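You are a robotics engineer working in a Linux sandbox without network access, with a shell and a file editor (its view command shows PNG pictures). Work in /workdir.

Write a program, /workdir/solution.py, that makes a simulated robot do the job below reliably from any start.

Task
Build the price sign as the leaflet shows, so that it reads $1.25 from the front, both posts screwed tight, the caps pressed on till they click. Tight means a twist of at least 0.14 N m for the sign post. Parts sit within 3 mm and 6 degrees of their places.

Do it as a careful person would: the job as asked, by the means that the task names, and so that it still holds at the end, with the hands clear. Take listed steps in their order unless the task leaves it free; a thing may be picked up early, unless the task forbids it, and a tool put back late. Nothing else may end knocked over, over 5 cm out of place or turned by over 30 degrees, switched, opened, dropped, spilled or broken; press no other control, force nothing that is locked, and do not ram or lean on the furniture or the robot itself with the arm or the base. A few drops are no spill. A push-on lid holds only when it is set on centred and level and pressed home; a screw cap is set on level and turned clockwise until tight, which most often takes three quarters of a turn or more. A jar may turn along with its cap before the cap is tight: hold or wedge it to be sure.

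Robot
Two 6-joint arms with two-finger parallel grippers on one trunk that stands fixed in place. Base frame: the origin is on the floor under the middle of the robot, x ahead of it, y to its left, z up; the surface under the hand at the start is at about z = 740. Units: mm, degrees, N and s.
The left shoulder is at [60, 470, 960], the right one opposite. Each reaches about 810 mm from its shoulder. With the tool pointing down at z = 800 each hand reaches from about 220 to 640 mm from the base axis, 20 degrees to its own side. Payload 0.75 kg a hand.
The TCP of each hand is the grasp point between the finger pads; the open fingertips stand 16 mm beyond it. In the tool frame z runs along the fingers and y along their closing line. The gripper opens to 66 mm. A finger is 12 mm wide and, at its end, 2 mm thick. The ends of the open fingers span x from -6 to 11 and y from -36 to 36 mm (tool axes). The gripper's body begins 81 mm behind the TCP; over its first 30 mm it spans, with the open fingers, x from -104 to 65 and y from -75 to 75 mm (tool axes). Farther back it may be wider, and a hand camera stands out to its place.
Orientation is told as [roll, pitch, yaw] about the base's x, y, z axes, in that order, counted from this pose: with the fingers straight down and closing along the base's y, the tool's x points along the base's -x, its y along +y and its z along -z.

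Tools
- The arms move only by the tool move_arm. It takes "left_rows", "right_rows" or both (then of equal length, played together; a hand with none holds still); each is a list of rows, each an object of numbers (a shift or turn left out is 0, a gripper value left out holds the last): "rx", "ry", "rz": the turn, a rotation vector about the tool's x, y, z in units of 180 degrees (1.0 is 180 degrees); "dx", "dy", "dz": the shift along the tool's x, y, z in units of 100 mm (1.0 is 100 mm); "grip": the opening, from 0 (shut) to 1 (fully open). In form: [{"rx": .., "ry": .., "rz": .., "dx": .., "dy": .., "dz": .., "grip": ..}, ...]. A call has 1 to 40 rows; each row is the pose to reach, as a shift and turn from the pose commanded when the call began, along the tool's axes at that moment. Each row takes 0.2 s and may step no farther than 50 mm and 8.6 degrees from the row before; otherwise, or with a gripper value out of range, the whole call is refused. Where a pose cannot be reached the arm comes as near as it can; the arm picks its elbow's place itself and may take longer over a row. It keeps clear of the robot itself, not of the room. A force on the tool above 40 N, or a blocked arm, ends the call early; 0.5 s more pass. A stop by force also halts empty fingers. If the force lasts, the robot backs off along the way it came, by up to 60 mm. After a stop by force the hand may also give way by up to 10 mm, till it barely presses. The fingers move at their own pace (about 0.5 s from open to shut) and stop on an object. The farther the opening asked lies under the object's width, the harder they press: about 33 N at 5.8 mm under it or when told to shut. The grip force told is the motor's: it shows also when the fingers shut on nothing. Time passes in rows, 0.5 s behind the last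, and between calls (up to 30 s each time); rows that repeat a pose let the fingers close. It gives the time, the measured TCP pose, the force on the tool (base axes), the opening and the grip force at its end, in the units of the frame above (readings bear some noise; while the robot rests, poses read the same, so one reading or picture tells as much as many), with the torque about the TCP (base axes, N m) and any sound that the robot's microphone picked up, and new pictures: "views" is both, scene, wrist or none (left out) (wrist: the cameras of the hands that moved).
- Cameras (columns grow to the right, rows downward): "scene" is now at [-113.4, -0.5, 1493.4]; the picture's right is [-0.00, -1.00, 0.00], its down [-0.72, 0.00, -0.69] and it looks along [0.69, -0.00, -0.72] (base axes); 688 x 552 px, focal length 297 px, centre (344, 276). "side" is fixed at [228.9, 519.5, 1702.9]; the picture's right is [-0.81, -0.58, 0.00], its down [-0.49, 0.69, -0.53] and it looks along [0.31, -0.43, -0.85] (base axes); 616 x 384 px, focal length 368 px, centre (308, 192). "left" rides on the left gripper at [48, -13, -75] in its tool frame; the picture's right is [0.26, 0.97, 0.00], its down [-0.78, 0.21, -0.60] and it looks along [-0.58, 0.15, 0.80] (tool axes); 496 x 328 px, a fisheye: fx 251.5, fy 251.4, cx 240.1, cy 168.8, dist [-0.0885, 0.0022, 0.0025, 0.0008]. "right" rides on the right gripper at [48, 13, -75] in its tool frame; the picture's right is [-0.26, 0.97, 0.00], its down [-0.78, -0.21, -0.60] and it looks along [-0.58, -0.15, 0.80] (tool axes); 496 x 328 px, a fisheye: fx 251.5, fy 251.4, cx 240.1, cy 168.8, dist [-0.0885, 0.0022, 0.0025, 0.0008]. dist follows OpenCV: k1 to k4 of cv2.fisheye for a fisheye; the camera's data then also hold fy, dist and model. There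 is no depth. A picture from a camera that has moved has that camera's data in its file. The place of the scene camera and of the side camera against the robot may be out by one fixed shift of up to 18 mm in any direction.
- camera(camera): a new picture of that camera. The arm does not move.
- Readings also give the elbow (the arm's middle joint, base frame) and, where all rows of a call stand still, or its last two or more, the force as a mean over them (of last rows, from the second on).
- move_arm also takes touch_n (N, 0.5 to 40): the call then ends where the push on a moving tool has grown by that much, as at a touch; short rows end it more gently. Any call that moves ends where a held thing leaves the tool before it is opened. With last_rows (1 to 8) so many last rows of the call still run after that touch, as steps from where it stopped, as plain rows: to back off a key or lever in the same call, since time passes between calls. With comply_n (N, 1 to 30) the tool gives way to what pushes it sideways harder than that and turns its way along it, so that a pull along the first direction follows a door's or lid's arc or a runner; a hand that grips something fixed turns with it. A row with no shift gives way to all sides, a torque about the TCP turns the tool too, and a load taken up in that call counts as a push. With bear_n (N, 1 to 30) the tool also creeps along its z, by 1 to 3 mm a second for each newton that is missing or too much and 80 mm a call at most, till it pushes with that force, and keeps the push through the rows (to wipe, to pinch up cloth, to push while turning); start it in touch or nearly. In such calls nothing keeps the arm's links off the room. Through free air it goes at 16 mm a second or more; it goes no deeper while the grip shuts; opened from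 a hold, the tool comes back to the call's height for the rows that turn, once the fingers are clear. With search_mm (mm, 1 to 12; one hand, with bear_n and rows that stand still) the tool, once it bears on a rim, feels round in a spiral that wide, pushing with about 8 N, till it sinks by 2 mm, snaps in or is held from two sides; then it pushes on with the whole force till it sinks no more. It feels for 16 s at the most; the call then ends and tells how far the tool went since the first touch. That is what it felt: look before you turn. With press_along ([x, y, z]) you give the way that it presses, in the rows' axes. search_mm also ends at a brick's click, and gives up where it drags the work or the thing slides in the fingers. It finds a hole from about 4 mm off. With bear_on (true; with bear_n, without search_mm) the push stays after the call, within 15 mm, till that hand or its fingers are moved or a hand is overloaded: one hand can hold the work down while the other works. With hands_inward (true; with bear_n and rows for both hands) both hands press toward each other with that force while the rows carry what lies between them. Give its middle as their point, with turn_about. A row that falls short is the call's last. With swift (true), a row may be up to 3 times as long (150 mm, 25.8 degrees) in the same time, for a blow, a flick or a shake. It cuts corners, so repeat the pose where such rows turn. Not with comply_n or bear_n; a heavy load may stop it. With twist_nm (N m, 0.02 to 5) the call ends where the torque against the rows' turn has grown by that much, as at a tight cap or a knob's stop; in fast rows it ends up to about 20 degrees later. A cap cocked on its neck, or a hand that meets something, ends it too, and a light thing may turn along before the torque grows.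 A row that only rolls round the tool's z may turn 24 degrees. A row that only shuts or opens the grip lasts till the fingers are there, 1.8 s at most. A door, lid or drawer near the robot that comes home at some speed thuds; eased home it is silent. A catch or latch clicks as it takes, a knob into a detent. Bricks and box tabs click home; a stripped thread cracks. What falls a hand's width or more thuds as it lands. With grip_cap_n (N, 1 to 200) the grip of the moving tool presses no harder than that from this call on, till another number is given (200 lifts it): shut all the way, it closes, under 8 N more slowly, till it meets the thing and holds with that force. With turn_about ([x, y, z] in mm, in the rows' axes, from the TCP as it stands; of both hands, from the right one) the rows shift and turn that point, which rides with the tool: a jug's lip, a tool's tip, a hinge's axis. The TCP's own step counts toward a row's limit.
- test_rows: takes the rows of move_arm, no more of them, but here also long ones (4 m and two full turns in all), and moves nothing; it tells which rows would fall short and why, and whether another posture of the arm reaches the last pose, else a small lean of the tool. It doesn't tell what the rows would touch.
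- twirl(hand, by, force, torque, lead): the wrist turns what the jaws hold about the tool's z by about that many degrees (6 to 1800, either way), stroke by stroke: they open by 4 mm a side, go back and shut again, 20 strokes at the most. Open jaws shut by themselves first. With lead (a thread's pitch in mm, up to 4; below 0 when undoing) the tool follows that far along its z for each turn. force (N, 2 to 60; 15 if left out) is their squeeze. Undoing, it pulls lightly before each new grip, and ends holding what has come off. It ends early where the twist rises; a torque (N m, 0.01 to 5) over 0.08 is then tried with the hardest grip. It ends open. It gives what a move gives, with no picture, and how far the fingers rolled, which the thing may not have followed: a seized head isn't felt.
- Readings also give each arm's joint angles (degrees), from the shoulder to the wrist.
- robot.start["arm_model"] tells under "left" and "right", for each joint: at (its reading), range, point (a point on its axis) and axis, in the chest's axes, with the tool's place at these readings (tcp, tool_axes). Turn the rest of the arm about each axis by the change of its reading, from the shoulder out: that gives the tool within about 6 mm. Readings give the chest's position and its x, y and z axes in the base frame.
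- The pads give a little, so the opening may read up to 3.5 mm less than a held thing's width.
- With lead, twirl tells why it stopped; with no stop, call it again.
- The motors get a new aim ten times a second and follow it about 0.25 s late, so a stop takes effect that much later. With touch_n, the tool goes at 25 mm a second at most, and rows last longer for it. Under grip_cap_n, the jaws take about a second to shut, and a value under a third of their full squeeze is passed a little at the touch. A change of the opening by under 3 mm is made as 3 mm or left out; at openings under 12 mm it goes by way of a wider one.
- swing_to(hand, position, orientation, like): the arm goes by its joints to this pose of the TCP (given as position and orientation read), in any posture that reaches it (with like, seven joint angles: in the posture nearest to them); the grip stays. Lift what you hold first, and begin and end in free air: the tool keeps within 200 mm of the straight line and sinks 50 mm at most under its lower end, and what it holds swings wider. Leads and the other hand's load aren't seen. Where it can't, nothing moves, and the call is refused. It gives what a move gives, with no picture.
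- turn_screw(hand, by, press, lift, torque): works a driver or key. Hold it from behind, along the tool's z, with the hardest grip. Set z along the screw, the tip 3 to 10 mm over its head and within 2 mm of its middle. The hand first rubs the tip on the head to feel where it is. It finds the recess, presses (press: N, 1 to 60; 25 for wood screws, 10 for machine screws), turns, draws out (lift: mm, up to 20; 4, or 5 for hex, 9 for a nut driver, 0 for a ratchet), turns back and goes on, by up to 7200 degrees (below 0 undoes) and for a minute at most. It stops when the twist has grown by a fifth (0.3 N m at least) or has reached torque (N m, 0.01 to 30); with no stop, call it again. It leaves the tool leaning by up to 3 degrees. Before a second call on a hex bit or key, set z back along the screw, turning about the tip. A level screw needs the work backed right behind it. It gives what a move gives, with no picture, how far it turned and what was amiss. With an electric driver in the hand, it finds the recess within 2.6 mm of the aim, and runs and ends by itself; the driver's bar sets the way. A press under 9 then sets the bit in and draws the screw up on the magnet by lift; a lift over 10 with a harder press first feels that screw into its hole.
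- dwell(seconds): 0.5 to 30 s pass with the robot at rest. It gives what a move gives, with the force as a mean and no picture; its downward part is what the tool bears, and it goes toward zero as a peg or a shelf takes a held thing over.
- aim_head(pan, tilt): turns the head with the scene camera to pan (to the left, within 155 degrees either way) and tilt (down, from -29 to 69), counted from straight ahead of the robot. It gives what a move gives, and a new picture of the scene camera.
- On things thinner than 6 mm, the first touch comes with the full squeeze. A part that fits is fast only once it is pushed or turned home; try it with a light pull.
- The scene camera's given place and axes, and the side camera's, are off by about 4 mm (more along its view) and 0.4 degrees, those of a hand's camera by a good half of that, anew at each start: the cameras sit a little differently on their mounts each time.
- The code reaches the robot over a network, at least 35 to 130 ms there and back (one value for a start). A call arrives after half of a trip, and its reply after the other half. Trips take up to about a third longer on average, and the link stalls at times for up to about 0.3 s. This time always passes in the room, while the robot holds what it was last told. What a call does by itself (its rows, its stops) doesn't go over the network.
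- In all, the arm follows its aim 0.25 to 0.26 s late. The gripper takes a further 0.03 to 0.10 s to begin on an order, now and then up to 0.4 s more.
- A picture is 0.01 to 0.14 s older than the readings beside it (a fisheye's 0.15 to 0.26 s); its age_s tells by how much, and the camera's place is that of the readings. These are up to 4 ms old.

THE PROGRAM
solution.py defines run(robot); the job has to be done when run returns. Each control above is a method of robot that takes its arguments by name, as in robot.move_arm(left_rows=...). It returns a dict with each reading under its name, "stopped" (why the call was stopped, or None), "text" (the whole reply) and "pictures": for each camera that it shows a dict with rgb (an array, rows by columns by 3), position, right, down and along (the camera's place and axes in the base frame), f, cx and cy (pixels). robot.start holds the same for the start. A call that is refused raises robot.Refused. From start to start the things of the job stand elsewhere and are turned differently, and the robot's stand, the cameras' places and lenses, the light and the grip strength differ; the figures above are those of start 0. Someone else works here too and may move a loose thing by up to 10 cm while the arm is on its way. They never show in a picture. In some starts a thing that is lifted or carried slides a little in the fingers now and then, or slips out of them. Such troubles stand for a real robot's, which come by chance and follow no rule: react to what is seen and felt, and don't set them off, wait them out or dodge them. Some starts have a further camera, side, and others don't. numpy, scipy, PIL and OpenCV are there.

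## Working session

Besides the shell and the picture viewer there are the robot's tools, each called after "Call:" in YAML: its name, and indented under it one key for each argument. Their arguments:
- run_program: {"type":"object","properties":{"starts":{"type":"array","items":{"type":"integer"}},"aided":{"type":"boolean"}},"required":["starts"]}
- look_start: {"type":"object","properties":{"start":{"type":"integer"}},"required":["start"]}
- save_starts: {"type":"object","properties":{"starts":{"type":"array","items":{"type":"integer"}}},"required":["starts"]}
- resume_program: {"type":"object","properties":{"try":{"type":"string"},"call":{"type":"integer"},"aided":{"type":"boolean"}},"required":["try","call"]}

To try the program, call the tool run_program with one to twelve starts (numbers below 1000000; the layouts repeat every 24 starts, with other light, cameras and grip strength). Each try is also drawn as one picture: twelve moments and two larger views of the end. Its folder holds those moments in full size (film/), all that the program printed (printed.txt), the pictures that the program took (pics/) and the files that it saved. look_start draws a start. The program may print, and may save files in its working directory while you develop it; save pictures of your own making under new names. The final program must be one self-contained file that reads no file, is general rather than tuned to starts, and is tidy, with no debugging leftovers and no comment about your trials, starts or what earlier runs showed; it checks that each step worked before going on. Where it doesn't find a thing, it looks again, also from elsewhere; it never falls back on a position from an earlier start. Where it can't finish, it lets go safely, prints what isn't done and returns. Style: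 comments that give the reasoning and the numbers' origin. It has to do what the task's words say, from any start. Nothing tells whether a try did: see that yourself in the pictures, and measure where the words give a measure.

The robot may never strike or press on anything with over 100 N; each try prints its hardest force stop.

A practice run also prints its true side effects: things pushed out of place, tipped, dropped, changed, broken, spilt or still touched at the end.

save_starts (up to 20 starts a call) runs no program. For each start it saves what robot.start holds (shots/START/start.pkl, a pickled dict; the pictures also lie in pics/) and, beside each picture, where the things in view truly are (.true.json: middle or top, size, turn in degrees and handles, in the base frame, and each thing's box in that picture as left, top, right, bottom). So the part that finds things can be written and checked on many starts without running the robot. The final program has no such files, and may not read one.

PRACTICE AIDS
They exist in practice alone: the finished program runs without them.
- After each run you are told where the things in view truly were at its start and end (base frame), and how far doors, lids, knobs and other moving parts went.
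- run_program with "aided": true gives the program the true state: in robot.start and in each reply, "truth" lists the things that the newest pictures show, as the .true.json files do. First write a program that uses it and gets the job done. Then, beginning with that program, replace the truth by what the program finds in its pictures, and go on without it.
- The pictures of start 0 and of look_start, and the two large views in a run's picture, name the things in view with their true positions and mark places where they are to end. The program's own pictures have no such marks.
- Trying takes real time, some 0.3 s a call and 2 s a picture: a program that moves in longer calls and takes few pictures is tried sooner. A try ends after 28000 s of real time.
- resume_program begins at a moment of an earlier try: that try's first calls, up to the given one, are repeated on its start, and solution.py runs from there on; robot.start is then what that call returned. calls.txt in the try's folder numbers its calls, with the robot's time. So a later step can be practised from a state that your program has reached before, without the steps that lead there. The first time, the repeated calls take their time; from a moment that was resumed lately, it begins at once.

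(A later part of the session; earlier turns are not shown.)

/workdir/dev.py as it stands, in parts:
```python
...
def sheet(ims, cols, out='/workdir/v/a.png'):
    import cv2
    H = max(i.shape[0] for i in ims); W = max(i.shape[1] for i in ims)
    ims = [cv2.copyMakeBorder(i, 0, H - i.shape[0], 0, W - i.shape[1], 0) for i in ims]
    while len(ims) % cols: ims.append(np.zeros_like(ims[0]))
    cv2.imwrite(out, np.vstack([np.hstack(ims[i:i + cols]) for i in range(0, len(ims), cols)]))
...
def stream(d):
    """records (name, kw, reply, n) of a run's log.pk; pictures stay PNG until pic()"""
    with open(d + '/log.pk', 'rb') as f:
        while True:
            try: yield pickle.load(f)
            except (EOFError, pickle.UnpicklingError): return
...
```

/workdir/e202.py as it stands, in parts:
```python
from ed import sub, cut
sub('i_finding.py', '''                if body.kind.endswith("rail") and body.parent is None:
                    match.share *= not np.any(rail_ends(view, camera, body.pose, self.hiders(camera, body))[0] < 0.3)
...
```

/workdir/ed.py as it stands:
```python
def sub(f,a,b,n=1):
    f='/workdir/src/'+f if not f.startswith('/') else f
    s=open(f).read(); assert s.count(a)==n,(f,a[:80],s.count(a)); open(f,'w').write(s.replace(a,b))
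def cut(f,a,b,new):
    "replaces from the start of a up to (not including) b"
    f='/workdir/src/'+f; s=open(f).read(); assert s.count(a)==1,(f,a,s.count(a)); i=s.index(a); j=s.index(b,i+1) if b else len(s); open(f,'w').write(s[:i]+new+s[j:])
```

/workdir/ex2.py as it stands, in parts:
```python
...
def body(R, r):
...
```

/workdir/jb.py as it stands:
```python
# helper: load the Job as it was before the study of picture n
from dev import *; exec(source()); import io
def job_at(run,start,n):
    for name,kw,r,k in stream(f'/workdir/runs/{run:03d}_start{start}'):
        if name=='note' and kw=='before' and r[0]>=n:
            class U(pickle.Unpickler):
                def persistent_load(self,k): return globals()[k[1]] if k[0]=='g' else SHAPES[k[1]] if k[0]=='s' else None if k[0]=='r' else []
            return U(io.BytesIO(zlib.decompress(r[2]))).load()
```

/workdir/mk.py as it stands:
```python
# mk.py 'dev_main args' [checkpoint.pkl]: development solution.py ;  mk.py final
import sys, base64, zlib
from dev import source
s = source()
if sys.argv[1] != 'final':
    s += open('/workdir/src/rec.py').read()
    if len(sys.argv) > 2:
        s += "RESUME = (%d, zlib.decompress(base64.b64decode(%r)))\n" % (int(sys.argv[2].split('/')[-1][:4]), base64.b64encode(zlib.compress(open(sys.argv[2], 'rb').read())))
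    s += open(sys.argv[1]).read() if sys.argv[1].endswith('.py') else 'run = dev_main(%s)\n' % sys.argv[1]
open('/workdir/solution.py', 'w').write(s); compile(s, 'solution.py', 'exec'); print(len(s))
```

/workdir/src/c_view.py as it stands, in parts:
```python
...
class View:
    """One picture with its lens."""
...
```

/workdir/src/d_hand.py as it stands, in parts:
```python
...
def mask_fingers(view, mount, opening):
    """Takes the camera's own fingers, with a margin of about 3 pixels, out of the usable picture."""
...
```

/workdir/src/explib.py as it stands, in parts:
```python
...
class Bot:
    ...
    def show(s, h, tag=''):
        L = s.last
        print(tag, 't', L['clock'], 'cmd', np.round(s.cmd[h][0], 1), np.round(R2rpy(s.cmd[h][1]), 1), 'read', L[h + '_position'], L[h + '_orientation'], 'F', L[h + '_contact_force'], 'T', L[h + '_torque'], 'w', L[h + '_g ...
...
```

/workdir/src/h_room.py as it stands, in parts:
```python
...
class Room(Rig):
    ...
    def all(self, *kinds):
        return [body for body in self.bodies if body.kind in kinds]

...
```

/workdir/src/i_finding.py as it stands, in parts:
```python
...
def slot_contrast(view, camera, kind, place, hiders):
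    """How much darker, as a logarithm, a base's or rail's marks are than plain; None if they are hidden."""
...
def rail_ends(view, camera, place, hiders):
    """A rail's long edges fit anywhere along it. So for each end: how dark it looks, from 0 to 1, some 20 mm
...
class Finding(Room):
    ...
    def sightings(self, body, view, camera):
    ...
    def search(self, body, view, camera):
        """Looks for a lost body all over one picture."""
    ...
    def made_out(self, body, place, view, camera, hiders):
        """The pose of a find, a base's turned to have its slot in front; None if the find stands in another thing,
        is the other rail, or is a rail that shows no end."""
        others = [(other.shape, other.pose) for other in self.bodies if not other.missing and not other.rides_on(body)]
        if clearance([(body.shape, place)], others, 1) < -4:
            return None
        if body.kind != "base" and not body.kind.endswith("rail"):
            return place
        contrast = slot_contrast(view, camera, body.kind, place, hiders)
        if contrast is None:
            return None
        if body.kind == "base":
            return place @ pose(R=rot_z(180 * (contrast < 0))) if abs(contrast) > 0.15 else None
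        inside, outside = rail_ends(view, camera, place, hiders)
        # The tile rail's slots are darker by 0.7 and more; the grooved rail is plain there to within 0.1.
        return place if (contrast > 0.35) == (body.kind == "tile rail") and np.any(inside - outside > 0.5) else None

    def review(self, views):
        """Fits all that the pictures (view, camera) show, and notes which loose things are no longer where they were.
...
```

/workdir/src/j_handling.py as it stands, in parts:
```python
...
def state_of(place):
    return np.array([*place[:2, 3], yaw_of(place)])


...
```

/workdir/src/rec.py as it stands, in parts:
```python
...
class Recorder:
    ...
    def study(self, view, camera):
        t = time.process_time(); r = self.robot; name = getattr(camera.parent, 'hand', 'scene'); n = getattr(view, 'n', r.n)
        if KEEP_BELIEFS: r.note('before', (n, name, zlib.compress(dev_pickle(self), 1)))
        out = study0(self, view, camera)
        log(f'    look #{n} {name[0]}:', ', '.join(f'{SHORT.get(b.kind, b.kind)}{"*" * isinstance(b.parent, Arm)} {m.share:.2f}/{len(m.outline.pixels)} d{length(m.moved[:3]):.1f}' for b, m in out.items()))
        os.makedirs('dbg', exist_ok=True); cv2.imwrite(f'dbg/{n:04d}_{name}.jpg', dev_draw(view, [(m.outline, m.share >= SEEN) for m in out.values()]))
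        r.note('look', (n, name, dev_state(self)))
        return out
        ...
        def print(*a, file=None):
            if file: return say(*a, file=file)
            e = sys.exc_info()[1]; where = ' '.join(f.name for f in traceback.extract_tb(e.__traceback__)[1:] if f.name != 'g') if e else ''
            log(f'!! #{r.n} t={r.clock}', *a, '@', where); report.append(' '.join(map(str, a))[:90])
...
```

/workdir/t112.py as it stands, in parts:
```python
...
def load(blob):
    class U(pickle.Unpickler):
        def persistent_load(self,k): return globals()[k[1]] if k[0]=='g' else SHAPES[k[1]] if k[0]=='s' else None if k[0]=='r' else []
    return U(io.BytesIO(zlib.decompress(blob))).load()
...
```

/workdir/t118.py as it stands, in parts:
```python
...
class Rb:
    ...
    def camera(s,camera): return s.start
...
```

```bash
cd /workdir; grep -n -A45 "^DROP at" runs/034_start232/log.txt | cut -c1-200 | head -70; ls runs/034_start232/dbg | tail -75 | head -30 | tr '\n' ' '
```

```text
77:DROP at tile rail [270.3  -49.96 880.87] [ 0.  -0.1  1. ]
78-  #183 t=280.8 move_arm right {} -> p[270.8, -60.3, 907.0] F[0.7, -0.8, -5.4] T[0.26, -0.05, -0.03] w30.1 | heard: thud
79-DROPPED [([270.0, -55.0, 750.0], 52.0, 0)]
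80-!! #186 t=283.1 drop 0 of the tile rail: dropped on purpose @ job relocate set_down
81- >get_clear #186 t=283.1 []
82-    look #189 l: cap 1.00/18 d0.9, post 0.86/75 d0.6
83-    look #190 r: base 0.85/56 d1.0, Grail 0.97/90 d2.5, tile 0.95/28 d0.2, tile 0.99/33 d0.2
84- <search #190 t=286.2 ('tile rail', False, '')
85- <search #190 t=286.2 ('tile rail', False, '')
86- <search #192 t=294.6 ('tile rail', False, '')
87- >peer #192 t=294.6 [272.27 -49.9  740.  ]
88-    look #195 l: base 0.98/172 d0.4
89- <search #195 t=301.5 ('tile rail', False, '')
90- >peer #195 t=301.5 [ 360. -100.  740.]
91-    look #198 l: base 0.98/149 d1.1, post 0.90/66 d0.3
92- <search #198 t=307.2 ('tile rail', False, '')
93- >peer #198 t=307.2 [360. 100. 740.]
94-    look #201 l: base 0.96/191 d0.8
95- <search #201 t=313.5 ('tile rail', False, '')
96- >peer #201 t=313.5 [272.27 -49.9  740.  ]
97-    look #204 r: rack 0.91/395 d2.7, Grail 1.00/135 d0.3, tile 0.99/35 d0.1, tile 0.97/35 d0.1, tile 0.97/35 d0.0, pt 0.93/28 d0.0
98- <search #204 t=320.1 ('tile rail', False, '')
99- >peer #204 t=320.1 [ 360. -300.  740.]
100-    look #207 r: Grail 0.95/175 d0.6
101- <search #207 t=326.7 ('tile rail', False, '')
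102- >peer #207 t=326.7 [ 540. -100.  740.]
103-    look #210 r: rack 0.95/306 d0.2, base 0.76/88 d0.8, Grail 0.98/204 d0.2, tile 1.00/41 d0.1, tile 0.99/32 d0.0, tile 0.97/40 d0.1, tile 0.81/17 d0.2, pt 0.90/21 d0.1
104- <search #210 t=332.4 ('tile rail', False, '')
105- >peer #210 t=332.4 [540. 100. 740.]
106-    look #213 l: stand 0.99/104 d1.2, base 1.00/105 d0.9, head 0.90/29 d0.2, foot 1.00/14 d0.2, cap 0.83/18 d0.3, cap 1.00/16 d0.0, post 0.77/86 d0.4, post 0.82/81 d0.3
107- <search #213 t=338.8 ('tile rail', False, '')
108- >peer #213 t=338.8 [ 360. -100.  740.]
109-    look #216 r: base 0.81/53 d0.6
110- <search #216 t=345.6 ('tile rail', False, '')
111- >peer #216 t=345.6 [360. 300. 740.]
112-    look #219 l: base 0.90/93 d4.8, post 0.85/70 d2.0, post 0.84/87 d1.2
113- <search #219 t=352.7 ('tile rail', False, '')
114- >peer #219 t=352.7 [ 540. -300.  740.]
115-    look #222 r: rack 0.97/359 d0.3, Grail 0.98/240 d0.2, tile 0.98/27 d0.4, tile 0.99/41 d0.0, tile 0.91/26 d0.1, tile 0.98/40 d0.1, tile 1.00/37 d0.0, pt 0.98/31 d0.0
116- <search #222 t=359.3 ('tile rail', False, '')
117- >peer #222 t=359.3 [360. 100. 740.]
118-    look #225 r: base 0.90/152 d1.3
119- <search #225 t=366.2 ('tile rail', False, '')
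120- >peer #225 t=366.2 [540. 300. 740.]
121-    look #228 l: stand 0.97/256 d0.6, base 0.84/88 d1.5, head 0.97/108 d0.5, foot 1.00/54 d0.2, cap 0.80/20 d0.2, post 0.83/86 d0.2, post 0.85/79 d0.3
122- <search #228 t=372.3 ('tile rail', False, '')
0080_right.jpg 0083_right.jpg 0095_right.jpg 0098_left.jpg 0101_left.jpg 0117_left.jpg 0121_left.jpg 0124_left.jpg 0143_left.jpg 0146_left.jpg 0149_left.jpg 0165_left.jpg 0169_right.jpg 0172_right.jpg 0180_right.jpg 0189_left.jpg 0190_right.jpg 0195_left.jpg 0198_left.jpg 0201_left.jpg 0204_right.jpg 0207_right.jpg 0210_right.jpg 0213_left.jpg 0216_right.jpg 0219_left.jpg 0222_right.jpg 0225_right.jpg 0228_left.jpg 0232_left.jpg 
```

```bash
cd /workdir; cat > t119.py <<'EOF'
# replays the searches for a lost body in the pictures of a run
from t112 import *
import cv2
def looks(d,lo,hi):
    pics={}
    for name,kw,r,k in stream(d):
        if name=='camera': pics={k:r['pictures'],**{a:b for a,b in pics.items() if a>k-4}}
        if name=='note' and kw=='before' and r[0] in pics and lo<=r[0]<=hi and r[1]!='scene':
            J=load(r[2]); a=J.arms[r[1]]; v=View(pic(pics[r[0]][r[1]])); mask_fingers(v,a.camera.place,a.opening)
            yield r[0],J,a,v
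if __name__=='__main__':
    d='/workdir/runs/'+sys.argv[1]; ims=[]
    mo=Finding.made_out
    def made_out(self,body,place,view,camera,hiders):
        out=mo(self,body,place,view,camera,hiders); print('   made_out',state_of(place),out is not None,slot_contrast(view,camera,body.kind,place,hiders),rail_ends(view,camera,place,hiders).tolist()); return out
    Finding.made_out=made_out
    for n,J,a,v in looks(d,int(sys.argv[2]),int(sys.argv[3])):
        J.study(v,a.camera); b=[b for b in J.bodies if b.lost][0]
        print(n,a.hand,[(round(float(s),2),state_of(p).tolist()) for s,p in J.sightings(b,v,a.camera)]); print(J.search(b,v,a.camera))
        ims.append(cv2.resize(v.rgb[::-1,::-1,::-1].astype(np.uint8),None,fx=1,fy=1))
    sheet(ims,3)
EOF
OMP_NUM_THREADS=1 python t119.py 034_start232 190 210
```

```text
190 right [(0.67, [253.0, -80.0, 54.0]), (0.64, [273.0, -52.0, 54.0]), (0.63, [237.0, -100.0, 54.0]), (0.63, [265.0, -60.0, 51.0]), (0.59, [221.0, -120.0, 54.0])]
   made_out [252.04 -78.17  52.31] False 0.5259007811546326 [[nan, 1.0], [nan, nan]]
   made_out [272.17 -52.1   52.3 ] False 0.67391437292099 [[nan, nan], [nan, nan]]
   made_out [ 228.13 -109.34   52.46] False None [[nan, 1.0], [nan, 1.0]]
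   made_out [261.15 -66.35  52.28] False 0.6232521533966064 [[nan, 1.0], [nan, nan]]
False
195 left [(0.89, [281.0, -44.0, 54.0]), (0.83, [273.0, -56.0, 57.00000000000001]), (0.81, [265.0, -64.0, 54.0]), (0.77, [253.0, -76.0, 51.0]), (0.76, [301.0, -16.0, 54.0])]
   made_out [272.81 -52.21  52.46] False 2.21578311920166 [[1.0, 1.0], [nan, nan]]
   made_out [272.83 -52.28  52.45] False 2.212552070617676 [[1.0, 1.0], [nan, nan]]
   made_out [272.8  -52.34  52.46] False 2.212348461151123 [[1.0, 1.0], [nan, nan]]
   made_out [253.59 -77.34  52.48] False 1.5721545219421387 [[0.6550033092498779, 1.0], [nan, 0.8725077509880066]]
   made_out [299.13 -17.75  52.38] False 1.4299707412719727 [[1.0, nan], [1.0, nan]]
False
198 left [(0.74, [273.0, -56.0, 54.0]), (0.73, [281.0, -40.0, 51.0]), (0.69, [249.0, -80.0, 51.0]), (0.68, [253.0, -68.0, 48.00000000000001]), (0.67, [301.0, -16.0, 51.0])]
   made_out [272.53 -52.54  52.36] False 1.0834324359893799 [[nan, 1.0], [nan, nan]]
   made_out [272.64 -52.35  52.35] False 1.0787746906280518 [[nan, 1.0], [nan, nan]]
   made_out [257.12 -72.83  52.43] False 1.0859615802764893 [[nan, 1.0], [nan, 0.550803005695343]]
False
201 left [(0.57, [269.0, -52.0, 51.0]), (0.5, [285.0, -64.0, 63.0]), (0.49, [297.0, -72.0, 72.0]), (0.49, [309.0, -72.0, 78.0]), (0.48, [321.0, -76.0, 84.0])]
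   made_out [273.29 -52.74  52.59] False None [[nan, 1.0], [nan, nan]]
   made_out [278.42 -56.48  56.09] False None [[nan, 1.0], [nan, nan]]
   made_out [300.48 -68.13  68.74] False None [[nan, 1.0], [nan, nan]]
False
204 right [(0.89, [277.0, -48.0, 54.0]), (0.84, [285.0, -36.0, 51.0]), (0.81, [293.0, -24.0, 54.0]), (0.8, [269.0, -56.0, 51.0]), (0.78, [253.0, -76.0, 51.0])]
   made_out [273.38 -53.    52.19] False 1.3468420505523682 [[1.0, 1.0], [nan, nan]]
   made_out [285.68 -37.12  52.15] False 0.6821850538253784 [[1.0, 0.9185504913330078], [0.8193225860595703, nan]]
   made_out [273.35 -53.06  52.19] False 1.3433809280395508 [[1.0, 1.0], [nan, nan]]
False
207 right []
False
210 right [(0.6, [273.0, -56.0, 54.0]), (0.59, [261.0, -44.0, 45.0]), (0.58, [257.0, -76.0, 54.0]), (0.58, [281.0, -68.0, 63.0]), (0.57, [249.0, -44.0, 39.0])]
   made_out [272.87 -53.    52.45] False None [[nan, 1.0], [nan, nan]]
   made_out [272.61 -52.85  52.23] False None [[nan, 1.0], [nan, nan]]
   made_out [273.   -53.26  52.68] False None [[nan, 1.0], [nan, nan]]
   made_out [272.41 -52.86  52.1 ] False None [[nan, 1.0], [nan, nan]]
False
```

View /workdir/v/a.png

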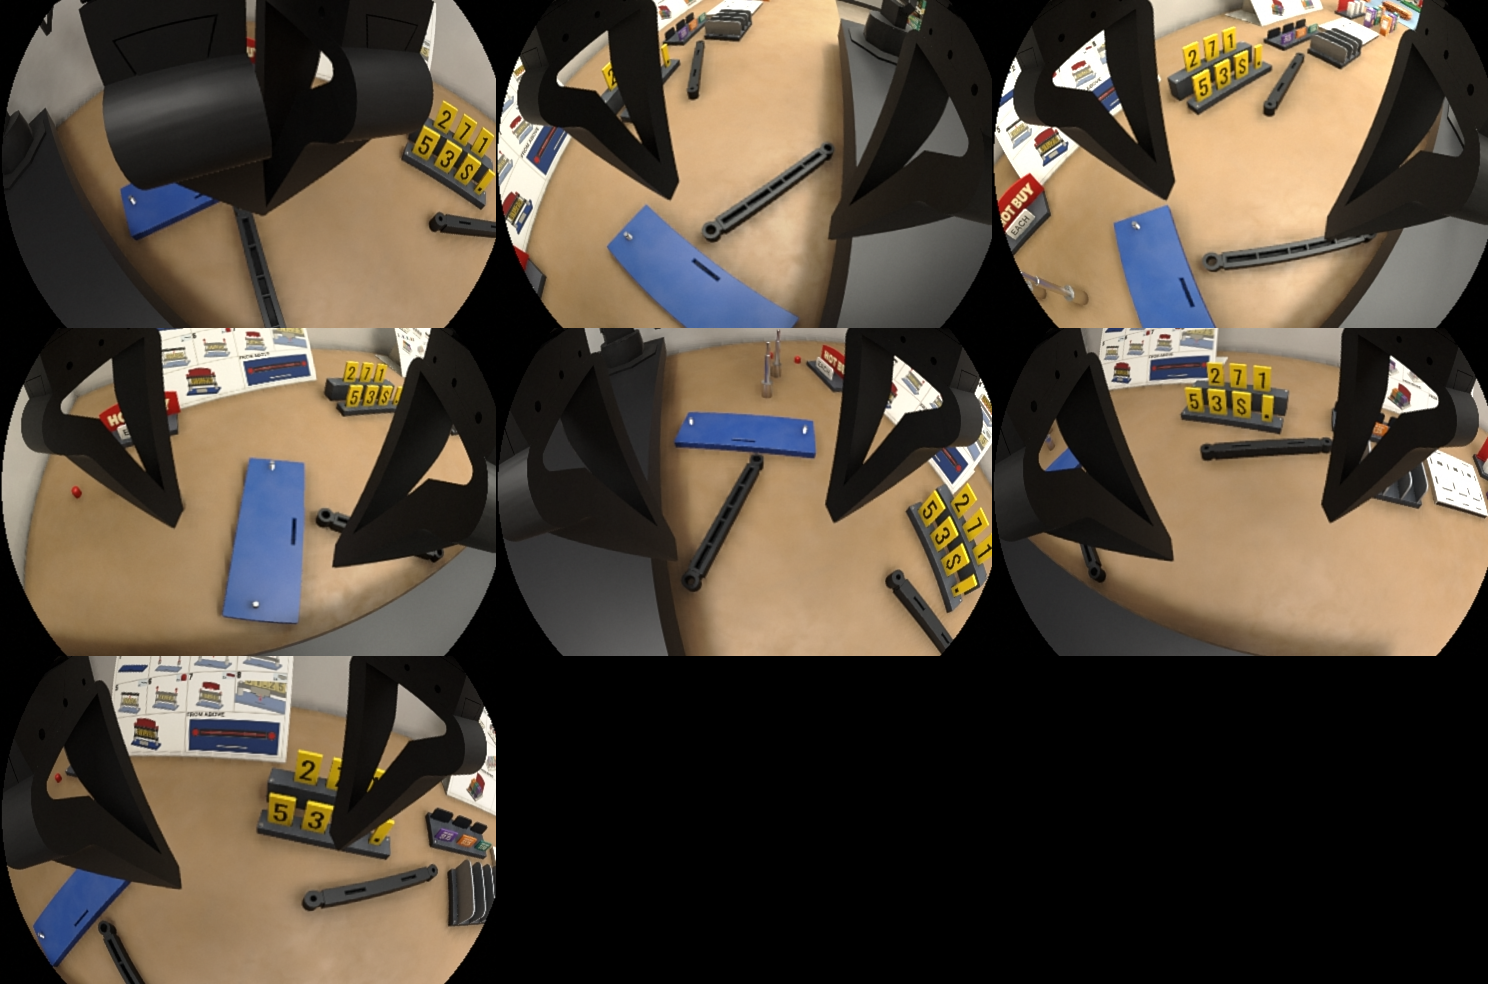

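```bash
cd /workdir; cat > e203.py <<'EOF'
from ed import sub, cut
sub('i_finding.py', '''        inside, outside = rail_ends(view, camera, place, hiders)
        # The tile rail's slots are darker by 0.7 and more; the grooved rail is plain there to within 0.1.
        return place if (contrast > 0.35) == (body.kind == "tile rail") and np.any(inside - outside > 0.5) else None
''', '''        inside, outside = rail_ends(view, camera, place, hiders)
        located = np.any(inside - outside > 0.5) or np.all(inside > 0.8)
        # The tile rail's slots are darker by 0.7 and more; the grooved rail is plain there to within 0.1.
        return place if located and (contrast > 0.35) == (body.kind == "tile rail") else None
''')
sub('i_finding.py', 'is the other rail, or is a rail that shows no end."""', 'is the other rail, or is a rail whose ends do not show."""')
EOF
python e203.py; OMP_NUM_THREADS=1 python t119.py 034_start232 195 195 | tail -3; python mk.py 'limit=2800,tries=6'
```

```text
   made_out [253.59 -77.34  52.48] False 1.5721545219421387 [[0.6550033092498779, 1.0], [nan, 0.8725077509880066]]
   made_out [299.13 -17.75  52.38] False 1.4299707412719727 [[1.0, nan], [1.0, nan]]
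True
157416
```

Call:
run_program:
  starts: [167,168,169,170,171,172,173,174,175,176,177,178]
  aided: true

```text
start 167: the program ran to its end; ended at 349 s after 221 calls; force stops 0; side effects: sign post on the floor; picture: runs/035_start167/film.png
truly, at the start (base frame, mm): sign base middle [379.0, 70.0, 755.0], turned -51.0 degrees; tile rail middle [684.0, -351.0, 750.0], turned 7.0 degrees; five tile middle [588.0, -112.0, 780.0], turned -90.0 degrees; dollar tile middle [588.0, -216.0, 780.0], turned -90.0 degrees; point tile middle [588.0, -268.0, 780.0], turned -90.0 degrees; two tile middle [653.0, -138.0, 812.0], turned -90.0 degrees; one tile middle [653.0, -242.0, 812.0], turned -90.0 degrees; grooved rail middle [539.0, -145.0, 751.0], turned 85.0 degrees; red header card middle [660.0, 370.0, 786.0], turned -90.0 degrees; white foot card middle [616.0, 370.0, 767.0], turned -90.0 degrees; sign post middle [483.0, 288.0, 813.0], turned 113.0 degrees; sign post middle [353.0, 301.0, 813.0], turned 59.0 degrees; post cap middle [449.0, 452.0, 751.0], turned 33.0 degrees; post cap middle [577.0, 503.0, 751.0], turned -69.0 degrees; divider middle [513.0, -585.0, 773.0], turned 0.0 degrees; divider middle [513.0, -545.0, 773.0], turned 0.0 degrees
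truly, at the end (base frame, mm): sign base middle [340.0, 119.0, 755.0], turned -26.0 degrees; tile rail middle [684.0, -351.0, 750.0], turned 7.0 degrees; five tile middle [588.0, -112.0, 780.0], turned -90.0 degrees; dollar tile middle [588.0, -216.0, 780.0], turned -90.0 degrees; point tile middle [588.0, -268.0, 780.0], turned -90.0 degrees; two tile middle [653.0, -138.0, 812.0], turned -90.0 degrees; one tile middle [653.0, -242.0, 812.0], turned -90.0 degrees; grooved rail middle [539.0, -145.0, 751.0], turned 85.0 degrees; red header card middle [660.0, 370.0, 786.0], turned -90.0 degrees; white foot card middle [616.0, 370.0, 767.0], turned -90.0 degrees; sign post middle [-31.0, 324.0, 10.0], turned -106.0 degrees; sign post middle [444.0, 77.0, 829.0], turned -146.0 degrees; post cap middle [449.0, 452.0, 751.0], turned 33.0 degrees; post cap middle [577.0, 503.0, 751.0], turned -69.0 degrees; divider middle [513.0, -465.0, 773.0], turned 0.0 degrees; divider middle [513.0, -505.0, 773.0], turned 0.0 degrees
t=348.5 screwing on the left post: the post is not where it was; screwing on the left post: the post is not where it was; screwing on the left post: the post is not where it was; screwing on the left post: the post is not where it was; screwing on the left post: the post is not where it was; screwing on the left post: the post is not where it was; FAILED screwing on the left post

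start 168: the program ran to its end; ended at 1281 s after 767 calls; force stops 0; side effects: none; picture: runs/035_start168/film.png
truly, at the start (base frame, mm): sign base middle [586.0, 107.0, 755.0], turned -66.0 degrees; tile rail middle [343.0, 66.0, 750.0], turned 88.0 degrees; five tile middle [588.0, -112.0, 780.0], turned -90.0 degrees; dollar tile middle [588.0, -216.0, 780.0], turned -90.0 degrees; point tile middle [588.0, -268.0, 780.0], turned -90.0 degrees; two tile middle [653.0, -138.0, 812.0], turned -90.0 degrees; one tile middle [653.0, -242.0, 812.0], turned -90.0 degrees; grooved rail middle [499.0, -236.0, 751.0], turned -95.0 degrees; red header card middle [660.0, 370.0, 786.0], turned -90.0 degrees; white foot card middle [616.0, 370.0, 767.0], turned -90.0 degrees; sign post middle [408.0, 303.0, 813.0], turned 87.0 degrees; sign post middle [424.0, 236.0, 813.0], turned 82.0 degrees; post cap middle [432.0, 460.0, 751.0], turned 56.0 degrees; post cap middle [532.0, 443.0, 751.0], turned -45.0 degrees; divider middle [513.0, -585.0, 773.0], turned 0.0 degrees; divider middle [513.0, -545.0, 773.0], turned 0.0 degrees
truly, at the end (base frame, mm): sign base middle [350.0, 126.0, 755.0], turned -20.0 degrees; tile rail middle [352.0, 132.0, 806.0], turned -20.0 degrees; five tile middle [422.0, 107.0, 838.0], turned -20.0 degrees; dollar tile middle [282.0, 157.0, 838.0], turned -20.0 degrees; point tile middle [352.0, 132.0, 838.0], turned -20.0 degrees; two tile middle [383.0, 121.0, 838.0], turned -20.0 degrees; one tile middle [321.0, 143.0, 838.0], turned -20.0 degrees; grooved rail middle [352.0, 132.0, 880.0], turned 160.0 degrees; red header card middle [352.0, 131.0, 921.0], turned -20.0 degrees; white foot card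 middle [339.0, 95.0, 767.0], turned -20.0 degrees; sign post middle [247.0, 171.0, 829.0], turned -146.0 degrees; sign post middle [458.0, 94.0, 829.0], turned 106.0 degrees; post cap middle [458.0, 94.0, 903.0], turned 7.0 degrees; post cap middle [247.0, 171.0, 903.0], turned -95.0 degrees; divider middle [513.0, -465.0, 773.0], turned 0.0 degrees; divider middle [513.0, -505.0, 773.0], turned 0.0 degrees
t=1280.5

start 169: the program ran to its end; ended at 1282 s after 810 calls; force stops 0; side effects: none; picture: runs/035_start169/film.png
truly, at the start (base frame, mm): sign base middle [616.0, 59.0, 755.0], turned -105.0 degrees; tile rail middle [317.0, -144.0, 750.0], turned 94.0 degrees; five tile middle [588.0, -162.0, 780.0], turned -90.0 degrees; dollar tile middle [588.0, -266.0, 780.0], turned -90.0 degrees; point tile middle [588.0, -318.0, 780.0], turned -90.0 degrees; two tile middle [653.0, -188.0, 812.0], turned -90.0 degrees; one tile middle [653.0, -292.0, 812.0], turned -90.0 degrees; grooved rail middle [432.0, -286.0, 751.0], turned -101.0 degrees; red header card middle [660.0, 320.0, 786.0], turned -90.0 degrees; white foot card middle [616.0, 320.0, 767.0], turned -90.0 degrees; sign post middle [493.0, 161.0, 813.0], turned 108.0 degrees; sign post middle [374.0, 307.0, 813.0], turned 69.0 degrees; post cap middle [406.0, 364.0, 751.0], turned 60.0 degrees; post cap middle [468.0, 394.0, 751.0], turned 18.0 degrees; divider middle [513.0, -635.0, 773.0], turned 0.0 degrees; divider middle [513.0, -595.0, 773.0], turned 0.0 degrees
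truly, at the end (base frame, mm): sign base middle [351.0, 132.0, 755.0], turned -26.0 degrees; tile rail middle [353.0, 139.0, 806.0], turned -26.0 degrees; five tile middle [419.0, 106.0, 838.0], turned -26.0 degrees; dollar tile middle [286.0, 171.0, 838.0], turned -26.0 degrees; point tile middle [353.0, 139.0, 838.0], turned -26.0 degrees; two tile middle [382.0, 124.0, 838.0], turned -26.0 degrees; one tile middle [323.0, 153.0, 838.0], turned -26.0 degrees; grooved rail middle [354.0, 139.0, 880.0], turned 154.0 degrees; red header card middle [354.0, 138.0, 921.0], turned -26.0 degrees; white foot card middle [336.0, 103.0, 768.0], turned -26.0 degrees; sign post middle [253.0, 188.0, 829.0], turned -148.0 degrees; sign post middle [454.0, 90.0, 829.0], turned -140.0 degrees; post cap middle [454.0, 90.0, 903.0], turned 65.0 degrees; post cap middle [253.0, 188.0, 903.0], turned -37.0 degrees; divider middle [513.0, -515.0, 773.0], turned 0.0 degrees; divider middle [513.0, -555.0, 773.0], turned 0.0 degrees
t=1282.1

start 170: the program ran to its end; ended at 1297 s after 790 calls; force stops 0; side effects: none; picture: runs/035_start170/film.png
truly, at the start (base frame, mm): sign base middle [494.0, 33.0, 755.0], turned 108.0 degrees; tile rail middle [512.0, -294.0, 750.0], turned 79.0 degrees; five tile middle [588.0, -162.0, 780.0], turned -90.0 degrees; dollar tile middle [588.0, -266.0, 780.0], turned -90.0 degrees; point tile middle [588.0, -318.0, 780.0], turned -90.0 degrees; two tile middle [653.0, -188.0, 812.0], turned -90.0 degrees; one tile middle [653.0, -292.0, 812.0], turned -90.0 degrees; grooved rail middle [320.0, -207.0, 751.0], turned -64.0 degrees; red header card middle [660.0, 320.0, 786.0], turned -90.0 degrees; white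 foot card middle [616.0, 320.0, 767.0], turned -90.0 degrees; sign post middle [379.0, 220.0, 813.0], turned 115.0 degrees; sign post middle [520.0, 215.0, 813.0], turned 78.0 degrees; post cap middle [509.0, 312.0, 751.0], turned -102.0 degrees; post cap middle [499.0, 412.0, 751.0], turned 70.0 degrees; divider middle [513.0, -635.0, 773.0], turned 0.0 degrees; divider middle [513.0, -595.0, 773.0], turned 0.0 degrees
truly, at the end (base frame, mm): sign base middle [358.0, 118.0, 755.0], turned -16.0 degrees; tile rail middle [360.0, 125.0, 806.0], turned -16.0 degrees; five tile middle [432.0, 104.0, 838.0], turned -16.0 degrees; dollar tile middle [289.0, 144.0, 838.0], turned -16.0 degrees; point tile middle [360.0, 125.0, 838.0], turned -16.0 degrees; two tile middle [391.0, 116.0, 838.0], turned -16.0 degrees; one tile middle [328.0, 133.0, 838.0], turned -16.0 degrees; grooved rail middle [360.0, 125.0, 880.0], turned 164.0 degrees; red header card middle [361.0, 125.0, 921.0], turned -16.0 degrees; white foot card middle [349.0, 87.0, 767.0], turned -16.0 degrees; sign post middle [468.0, 94.0, 829.0], turned 164.0 degrees; sign post middle [253.0, 156.0, 829.0], turned -153.0 degrees; post cap middle [468.0, 94.0, 903.0], turned -118.0 degrees; post cap middle [253.0, 156.0, 903.0], turned 24.0 degrees; divider middle [513.0, -515.0, 773.0], turned 0.0 degrees; divider middle [513.0, -555.0, 773.0], turned 0.0 degrees
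t=1297.1

start 171: the program ran to its end; ended at 1226 s after 765 calls; force stops 0; side effects: none; picture: runs/035_start171/film.png
truly, at the start (base frame, mm): sign base middle [571.0, 64.0, 755.0], turned 73.0 degrees; tile rail middle [338.0, -88.0, 750.0], turned 103.0 degrees; five tile middle [588.0, -162.0, 780.0], turned -90.0 degrees; dollar tile middle [588.0, -266.0, 780.0], turned -90.0 degrees; point tile middle [588.0, -318.0, 780.0], turned -90.0 degrees; two tile middle [653.0, -188.0, 812.0], turned -90.0 degrees; one tile middle [653.0, -292.0, 812.0], turned -90.0 degrees; grooved rail middle [435.0, -165.0, 751.0], turned -88.0 degrees; red header card middle [660.0, 320.0, 786.0], turned -90.0 degrees; white foot card middle [616.0, 320.0, 767.0], turned -90.0 degrees; sign post middle [580.0, 288.0, 813.0], turned 58.0 degrees; sign post middle [577.0, 350.0, 813.0], turned 68.0 degrees; post cap middle [465.0, 349.0, 751.0], turned -140.0 degrees; post cap middle [542.0, 496.0, 751.0], turned 93.0 degrees; three tile middle [588.0, -214.0, 780.0], turned -90.0 degrees; seven tile middle [653.0, -240.0, 812.0], turned -90.0 degrees
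truly, at the end (base frame, mm): sign base middle [345.0, 126.0, 755.0], turned -24.0 degrees; tile rail middle [347.0, 133.0, 806.0], turned 156.0 degrees; five tile middle [414.0, 103.0, 838.0], turned -24.0 degrees; dollar tile middle [280.0, 163.0, 838.0], turned -24.0 degrees; point tile middle [347.0, 133.0, 838.0], turned -24.0 degrees; two tile middle [377.0, 119.0, 838.0], turned -24.0 degrees; one tile middle [317.0, 147.0, 838.0], turned -24.0 degrees; grooved rail middle [348.0, 133.0, 880.0], turned 156.0 degrees; red header card middle [348.0, 132.0, 921.0], turned -24.0 degrees; white foot card middle [332.0, 97.0, 767.0], turned -24.0 degrees; sign post middle [450.0, 87.0, 829.0], turned 82.0 degrees; sign post middle [245.0, 179.0, 829.0], turned 169.0 degrees; post cap middle [450.0, 87.0, 903.0], turned -166.0 degrees; post cap middle [245.0, 179.0, 903.0], turned 38.0 degrees; divider middle [513.0, -515.0, 773.0], turned 0.0 degrees; divider middle [513.0, -555.0, 773.0], turned 0.0 degrees
t=1225.8 the left cap: the cap is not where it was

start 172: the program ran to its end; ended at 1409 s after 948 calls; force stops 1, the hardest at 40 N; side effects: none; picture: runs/035_start172/film.png
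truly, at the start (base frame, mm): sign base middle [579.0, 113.0, 755.0], turned -13.0 degrees; tile rail middle [381.0, 118.0, 750.0], turned 97.0 degrees; five tile middle [588.0, -162.0, 780.0], turned -90.0 degrees; dollar tile middle [588.0, -266.0, 780.0], turned -90.0 degrees; point tile middle [588.0, -318.0, 780.0], turned -90.0 degrees; two tile middle [653.0, -188.0, 812.0], turned -90.0 degrees; one tile middle [653.0, -292.0, 812.0], turned -90.0 degrees; grooved rail middle [367.0, -316.0, 751.0], turned -122.0 degrees; red header card middle [660.0, 320.0, 786.0], turned -90.0 degrees; white foot card middle [616.0, 320.0, 767.0], turned -90.0 degrees; sign post middle [521.0, 245.0, 813.0], turned 110.0 degrees; sign post middle [468.0, 251.0, 813.0], turned 111.0 degrees; post cap middle [526.0, 291.0, 751.0], turned 115.0 degrees; post cap middle [519.0, 351.0, 751.0], turned 98.0 degrees; three tile middle [588.0, -214.0, 780.0], turned -90.0 degrees; seven tile middle [653.0, -240.0, 812.0], turned -90.0 degrees
truly, at the end (base frame, mm): sign base middle [348.0, 123.0, 755.0], turned -31.0 degrees; tile rail middle [351.0, 130.0, 806.0], turned 150.0 degrees; five tile middle [414.0, 92.0, 838.0], turned -30.0 degrees; dollar tile middle [287.0, 168.0, 838.0], turned -30.0 degrees; point tile middle [351.0, 129.0, 838.0], turned -31.0 degrees; two tile middle [379.0, 113.0, 838.0], turned -31.0 degrees; one tile middle [322.0, 146.0, 838.0], turned -31.0 degrees; grooved rail middle [352.0, 129.0, 880.0], turned 149.0 degrees; red header card middle [352.0, 128.0, 921.0], turned -31.0 degrees; white foot card middle [332.0, 95.0, 767.0], turned -31.0 degrees; sign post middle [255.0, 187.0, 829.0], turned -119.0 degrees; sign post middle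 [448.0, 73.0, 829.0], turned -148.0 degrees; post cap middle [448.0, 73.0, 903.0], turned 121.0 degrees; post cap middle [255.0, 187.0, 903.0], turned 38.0 degrees; divider middle [513.0, -515.0, 773.0], turned 0.0 degrees; divider middle [513.0, -555.0, 773.0], turned 0.0 degrees
t=1409.3 the right cap: the cap is not where it was

start 173: the program ran to its end; ended at 1365 s after 808 calls; force stops 0; side effects: none; picture: runs/035_start173/film.png
truly, at the start (base frame, mm): sign base middle [355.0, 120.0, 755.0], turned 75.0 degrees; tile rail middle [473.0, -226.0, 750.0], turned -96.0 degrees; five tile middle [588.0, -162.0, 780.0], turned -90.0 degrees; dollar tile middle [588.0, -266.0, 780.0], turned -90.0 degrees; point tile middle [588.0, -318.0, 780.0], turned -90.0 degrees; two tile middle [653.0, -188.0, 812.0], turned -90.0 degrees; one tile middle [653.0, -292.0, 812.0], turned -90.0 degrees; grooved rail middle [355.0, -161.0, 751.0], turned -58.0 degrees; red header card middle [660.0, 320.0, 786.0], turned -90.0 degrees; white foot card middle [616.0, 320.0, 767.0], turned -90.0 degrees; sign post middle [508.0, 223.0, 813.0], turned 93.0 degrees; sign post middle [382.0, 321.0, 813.0], turned 122.0 degrees; post cap middle [449.0, 378.0, 751.0], turned -173.0 degrees; post cap middle [558.0, 441.0, 751.0], turned 121.0 degrees; divider middle [513.0, -635.0, 773.0], turned 0.0 degrees; divider middle [513.0, -595.0, 773.0], turned 0.0 degrees
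truly, at the end (base frame, mm): sign base middle [331.0, 125.0, 755.0], turned -27.0 degrees; tile rail middle [334.0, 131.0, 806.0], turned -27.0 degrees; five tile middle [400.0, 98.0, 838.0], turned -27.0 degrees; dollar tile middle [268.0, 165.0, 838.0], turned -27.0 degrees; point tile middle [334.0, 131.0, 838.0], turned -27.0 degrees; two tile middle [363.0, 116.0, 838.0], turned -27.0 degrees; one tile middle [304.0, 146.0, 838.0], turned -27.0 degrees; grooved rail middle [334.0, 132.0, 880.0], turned 153.0 degrees; red header card middle [335.0, 132.0, 921.0], turned -27.0 degrees; white foot card middle [317.0, 96.0, 767.0], turned -27.0 degrees; sign post middle [434.0, 81.0, 829.0], turned -140.0 degrees; sign post middle [235.0, 183.0, 829.0], turned -120.0 degrees; post cap middle [434.0, 81.0, 903.0], turned 131.0 degrees; post cap middle [235.0, 183.0, 903.0], turned 62.0 degrees; divider middle [513.0, -515.0, 773.0], turned 0.0 degrees; divider middle [513.0, -555.0, 773.0], turned 0.0 degrees
t=1364.8

start 174: the program ran to its end; ended at 1174 s after 781 calls; force stops 0; side effects: none; picture: runs/035_start174/film.png
truly, at the start (base frame, mm): sign base middle [402.0, 177.0, 755.0], turned -27.0 degrees; tile rail middle [374.0, -11.0, 750.0], turned -9.0 degrees; five tile middle [588.0, -62.0, 780.0], turned -90.0 degrees; dollar tile middle [588.0, -166.0, 780.0], turned -90.0 degrees; point tile middle [588.0, -218.0, 780.0], turned -90.0 degrees; two tile middle [653.0, -88.0, 812.0], turned -90.0 degrees; one tile middle [653.0, -192.0, 812.0], turned -90.0 degrees; grooved rail middle [636.0, 136.0, 751.0], turned -88.0 degrees; red header card middle [660.0, 420.0, 786.0], turned -90.0 degrees; white foot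 card middle [616.0, 420.0, 767.0], turned -90.0 degrees; sign post middle [558.0, 341.0, 813.0], turned 103.0 degrees; sign post middle [460.0, 410.0, 813.0], turned 124.0 degrees; post cap middle [360.0, 371.0, 751.0], turned 77.0 degrees; post cap middle [482.0, 539.0, 751.0], turned 49.0 degrees; three tile middle [588.0, -114.0, 780.0], turned -90.0 degrees; seven tile middle [653.0, -140.0, 812.0], turned -90.0 degrees
truly, at the end (base frame, mm): sign base middle [359.0, 131.0, 755.0], turned -24.0 degrees; tile rail middle [361.0, 138.0, 806.0], turned -24.0 degrees; five tile middle [428.0, 107.0, 838.0], turned -24.0 degrees; dollar tile middle [293.0, 168.0, 838.0], turned -24.0 degrees; point tile middle [361.0, 137.0, 838.0], turned -24.0 degrees; two tile middle [391.0, 124.0, 838.0], turned -24.0 degrees; one tile middle [331.0, 151.0, 838.0], turned -24.0 degrees; grooved rail middle [362.0, 138.0, 880.0], turned -24.0 degrees; red header card middle [360.0, 135.0, 921.0], turned -24.0 degrees; white foot card middle [345.0, 102.0, 767.0], turned -24.0 degrees; sign post middle [464.0, 92.0, 829.0], turned -137.0 degrees; sign post middle [260.0, 184.0, 829.0], turned -130.0 degrees; post cap middle [464.0, 92.0, 903.0], turned 84.0 degrees; post cap middle [260.0, 184.0, 903.0], turned -4.0 degrees; divider middle [513.0, -415.0, 773.0], turned 0.0 degrees; divider middle [513.0, -455.0, 773.0], turned 0.0 degrees
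t=1174.2 the grooved rail: the grooved rail is not where it was

start 175: the program ran to its end; ended at 1391 s after 771 calls; force stops 0; side effects: none; picture: runs/035_start175/film.png
truly, at the start (base frame, mm): sign base middle [482.0, 86.0, 755.0], turned 41.0 degrees; tile rail middle [495.0, -221.0, 750.0], turned -73.0 degrees; five tile middle [588.0, -162.0, 780.0], turned -90.0 degrees; dollar tile middle [588.0, -266.0, 780.0], turned -90.0 degrees; point tile middle [588.0, -318.0, 780.0], turned -90.0 degrees; two tile middle [653.0, -188.0, 812.0], turned -90.0 degrees; one tile middle [653.0, -292.0, 812.0], turned -90.0 degrees; grooved rail middle [352.0, -173.0, 751.0], turned 110.0 degrees; red header card middle [660.0, 320.0, 786.0], turned -90.0 degrees; white foot card middle [616.0, 320.0, 767.0], turned -90.0 degrees; sign post middle [555.0, 256.0, 813.0], turned 82.0 degrees; sign post middle [491.0, 286.0, 813.0], turned 61.0 degrees; post cap middle [552.0, 401.0, 751.0], turned -69.0 degrees; post cap middle [530.0, 462.0, 751.0], turned 153.0 degrees; three tile middle [588.0, -214.0, 780.0], turned -90.0 degrees; seven tile middle [653.0, -240.0, 812.0], turned -90.0 degrees
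truly, at the end (base frame, mm): sign base middle [344.0, 122.0, 755.0], turned -14.0 degrees; tile rail middle [345.0, 129.0, 806.0], turned -14.0 degrees; five tile middle [417.0, 110.0, 838.0], turned -14.0 degrees; dollar tile middle [273.0, 147.0, 838.0], turned -15.0 degrees; point tile middle [345.0, 129.0, 838.0], turned -14.0 degrees; two tile middle [376.0, 120.0, 838.0], turned -14.0 degrees; one tile middle [312.0, 137.0, 838.0], turned -15.0 degrees; grooved rail middle [346.0, 129.0, 880.0], turned -14.0 degrees; red header card middle [346.0, 130.0, 921.0], turned -14.0 degrees; white foot card middle [335.0, 90.0, 767.0], turned -14.0 degrees; sign post middle [237.0, 157.0, 829.0], turned -151.0 degrees; sign post middle [454.0, 101.0, 829.0], turned -150.0 degrees; post cap middle [454.0, 101.0, 903.0], turned -113.0 degrees; post cap middle [237.0, 157.0, 903.0], turned 108.0 degrees; divider middle [513.0, -515.0, 773.0], turned 0.0 degrees; divider middle [513.0, -555.0, 773.0], turned 0.0 degrees
t=1390.9

start 176: the program ran to its end; ended at 1475 s after 957 calls; force stops 0; side effects: none; picture: runs/035_start176/film.png
truly, at the start (base frame, mm): sign base middle [476.0, 70.0, 755.0], turned 166.0 degrees; tile rail middle [377.0, -228.0, 750.0], turned -104.0 degrees; five tile middle [588.0, -162.0, 780.0], turned -90.0 degrees; dollar tile middle [588.0, -266.0, 780.0], turned -90.0 degrees; point tile middle [588.0, -318.0, 780.0], turned -90.0 degrees; two tile middle [653.0, -188.0, 812.0], turned -90.0 degrees; one tile middle [653.0, -292.0, 812.0], turned -90.0 degrees; grooved rail middle [456.0, -73.0, 751.0], turned 0.0 degrees; red header card middle [660.0, 320.0, 786.0], turned -90.0 degrees; white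 foot card middle [616.0, 320.0, 767.0], turned -90.0 degrees; sign post middle [567.0, 294.0, 813.0], turned 112.0 degrees; sign post middle [503.0, 254.0, 813.0], turned 79.0 degrees; post cap middle [374.0, 243.0, 751.0], turned 81.0 degrees; post cap middle [450.0, 463.0, 751.0], turned 124.0 degrees; divider middle [513.0, -635.0, 773.0], turned 0.0 degrees; divider middle [513.0, -595.0, 773.0], turned 0.0 degrees
truly, at the end (base frame, mm): sign base middle [365.0, 128.0, 755.0], turned -28.0 degrees; tile rail middle [368.0, 134.0, 806.0], turned 152.0 degrees; five tile middle [433.0, 99.0, 838.0], turned -28.0 degrees; dollar tile middle [303.0, 169.0, 838.0], turned -28.0 degrees; point tile middle [368.0, 134.0, 838.0], turned -28.0 degrees; two tile middle [397.0, 118.0, 838.0], turned -28.0 degrees; one tile middle [339.0, 150.0, 838.0], turned -28.0 degrees; grooved rail middle [368.0, 134.0, 880.0], turned -28.0 degrees; red header card middle [368.0, 133.0, 921.0], turned -28.0 degrees; white foot card middle [349.0, 100.0, 767.0], turned -28.0 degrees; sign post middle [270.0, 187.0, 829.0], turned -119.0 degrees; sign post middle [467.0, 82.0, 829.0], turned 162.0 degrees; post cap middle [467.0, 82.0, 903.0], turned -4.0 degrees; post cap middle [270.0, 187.0, 903.0], turned 64.0 degrees; divider middle [513.0, -515.0, 773.0], turned 0.0 degrees; divider middle [513.0, -555.0, 773.0], turned 0.0 degrees
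t=1475.3 bringing the base within reach: the grooved rail has slipped out

start 177: the program ran to its end; ended at 1181 s after 764 calls; force stops 0; side effects: none; picture: runs/035_start177/film.png
truly, at the start (base frame, mm): sign base middle [355.0, 28.0, 755.0], turned -82.0 degrees; tile rail middle [507.0, 61.0, 750.0], turned 101.0 degrees; five tile middle [588.0, -162.0, 780.0], turned -90.0 degrees; dollar tile middle [588.0, -266.0, 780.0], turned -90.0 degrees; point tile middle [588.0, -318.0, 780.0], turned -90.0 degrees; two tile middle [653.0, -188.0, 812.0], turned -90.0 degrees; one tile middle [653.0, -292.0, 812.0], turned -90.0 degrees; grooved rail middle [417.0, -326.0, 751.0], turned 7.0 degrees; red header card middle [660.0, 320.0, 786.0], turned -90.0 degrees; white foot card middle [616.0, 320.0, 767.0], turned -90.0 degrees; sign post middle [586.0, 112.0, 813.0], turned 80.0 degrees; sign post middle [487.0, 324.0, 813.0], turned 91.0 degrees; post cap middle [561.0, 298.0, 751.0], turned 54.0 degrees; post cap middle [437.0, 474.0, 751.0], turned -50.0 degrees; divider middle [513.0, -635.0, 773.0], turned 0.0 degrees; slotted shelf base middle [565.0, -810.0, 748.0], turned -90.0 degrees
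truly, at the end (base frame, mm): sign base middle [353.0, 130.0, 755.0], turned -27.0 degrees; tile rail middle [355.0, 136.0, 806.0], turned 153.0 degrees; five tile middle [421.0, 103.0, 838.0], turned -27.0 degrees; dollar tile middle [289.0, 169.0, 838.0], turned -27.0 degrees; point tile middle [355.0, 136.0, 838.0], turned -26.0 degrees; two tile middle [384.0, 121.0, 838.0], turned -27.0 degrees; one tile middle [326.0, 151.0, 838.0], turned -26.0 degrees; grooved rail middle [356.0, 136.0, 880.0], turned -27.0 degrees; red header card middle [356.0, 135.0, 921.0], turned -27.0 degrees; white foot card middle [339.0, 101.0, 767.0], turned -27.0 degrees; sign post middle [456.0, 86.0, 829.0], turned -78.0 degrees; sign post middle [256.0, 187.0, 829.0], turned -129.0 degrees; post cap middle [456.0, 86.0, 903.0], turned 53.0 degrees; post cap middle [256.0, 187.0, 903.0], turned -107.0 degrees; divider middle [513.0, -515.0, 773.0], turned 0.0 degrees; divider middle [513.0, -555.0, 773.0], turned 0.0 degrees
t=1180.9

start 178: the program ran to its end; ended at 1227 s after 743 calls; force stops 0; side effects: none; picture: runs/035_start178/film.png
truly, at the start (base frame, mm): sign base middle [427.0, 147.0, 755.0], turned 3.0 degrees; tile rail middle [381.0, -97.0, 750.0], turned 134.0 degrees; five tile middle [588.0, -112.0, 780.0], turned -90.0 degrees; dollar tile middle [588.0, -216.0, 780.0], turned -90.0 degrees; point tile middle [588.0, -268.0, 780.0], turned -90.0 degrees; two tile middle [653.0, -138.0, 812.0], turned -90.0 degrees; one tile middle [653.0, -242.0, 812.0], turned -90.0 degrees; grooved rail middle [512.0, -204.0, 751.0], turned -92.0 degrees; red header card middle [660.0, 370.0, 786.0], turned -90.0 degrees; white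 foot card middle [616.0, 370.0, 767.0], turned -90.0 degrees; sign post middle [427.0, 318.0, 813.0], turned 126.0 degrees; sign post middle [350.0, 290.0, 813.0], turned 97.0 degrees; post cap middle [471.0, 385.0, 751.0], turned 94.0 degrees; post cap middle [443.0, 469.0, 751.0], turned 173.0 degrees; divider middle [513.0, -585.0, 773.0], turned 0.0 degrees; divider middle [513.0, -545.0, 773.0], turned 0.0 degrees
truly, at the end (base frame, mm): sign base middle [365.0, 121.0, 755.0], turned -24.0 degrees; tile rail middle [367.0, 128.0, 806.0], turned -24.0 degrees; five tile middle [435.0, 97.0, 838.0], turned -24.0 degrees; dollar tile middle [300.0, 158.0, 838.0], turned -24.0 degrees; point tile middle [367.0, 127.0, 838.0], turned -24.0 degrees; two tile middle [397.0, 114.0, 838.0], turned -24.0 degrees; one tile middle [337.0, 141.0, 838.0], turned -24.0 degrees; grooved rail middle [368.0, 128.0, 880.0], turned 156.0 degrees; red header card middle [367.0, 127.0, 921.0], turned -24.0 degrees; white foot card middle [351.0, 92.0, 767.0], turned -24.0 degrees; sign post middle [266.0, 174.0, 829.0], turned -103.0 degrees; sign post middle [470.0, 82.0, 829.0], turned -177.0 degrees; post cap middle [470.0, 82.0, 903.0], turned -80.0 degrees; post cap middle [266.0, 174.0, 903.0], turned 119.0 degrees; divider middle [513.0, -465.0, 773.0], turned 0.0 degrees; divider middle [513.0, -505.0, 773.0], turned 0.0 degrees
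t=1227.0
```

```bash
cd /workdir; cp bak/final032.py solution.py; grep -H '^!!\|^FAILED' runs/035_*/log.txt | cut -c1-230 | sed 's/runs.035_start//; s/.log.txt//'
```

```text
167:!! #188 t=309.8 screwing on the left post: the post is not where it was @ mount_post screw_down confirm
167:!! #195 t=318.3 screwing on the left post: the post is not where it was @ mount_post close_in confirm
167:!! #201 t=323.6 screwing on the left post: the post is not where it was @ mount_post close_in confirm
167:!! #207 t=328.7 screwing on the left post: the post is not where it was @ mount_post close_in confirm
167:!! #213 t=333.9 screwing on the left post: the post is not where it was @ mount_post close_in confirm
167:!! #219 t=339.2 screwing on the left post: the post is not where it was @ mount_post close_in confirm
167:FAILED screwing on the left post
171:!! #619 t=996.4 the left cap: the cap is not where it was @ press_cap fetch_for fetch take close_in confirm
172:!! #726 t=1085.6 the right cap: the cap is not where it was @ press_cap fetch_for fetch take close_in confirm
174:!! #536 t=798.7 the grooved rail: the grooved rail is not where it was @ hang_rail fetch_for fetch take close_in confirm
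176:!! #57 t=106.2 bringing the base within reach: the grooved rail has slipped out @ <lambda> place_base relocate take check_hold
```

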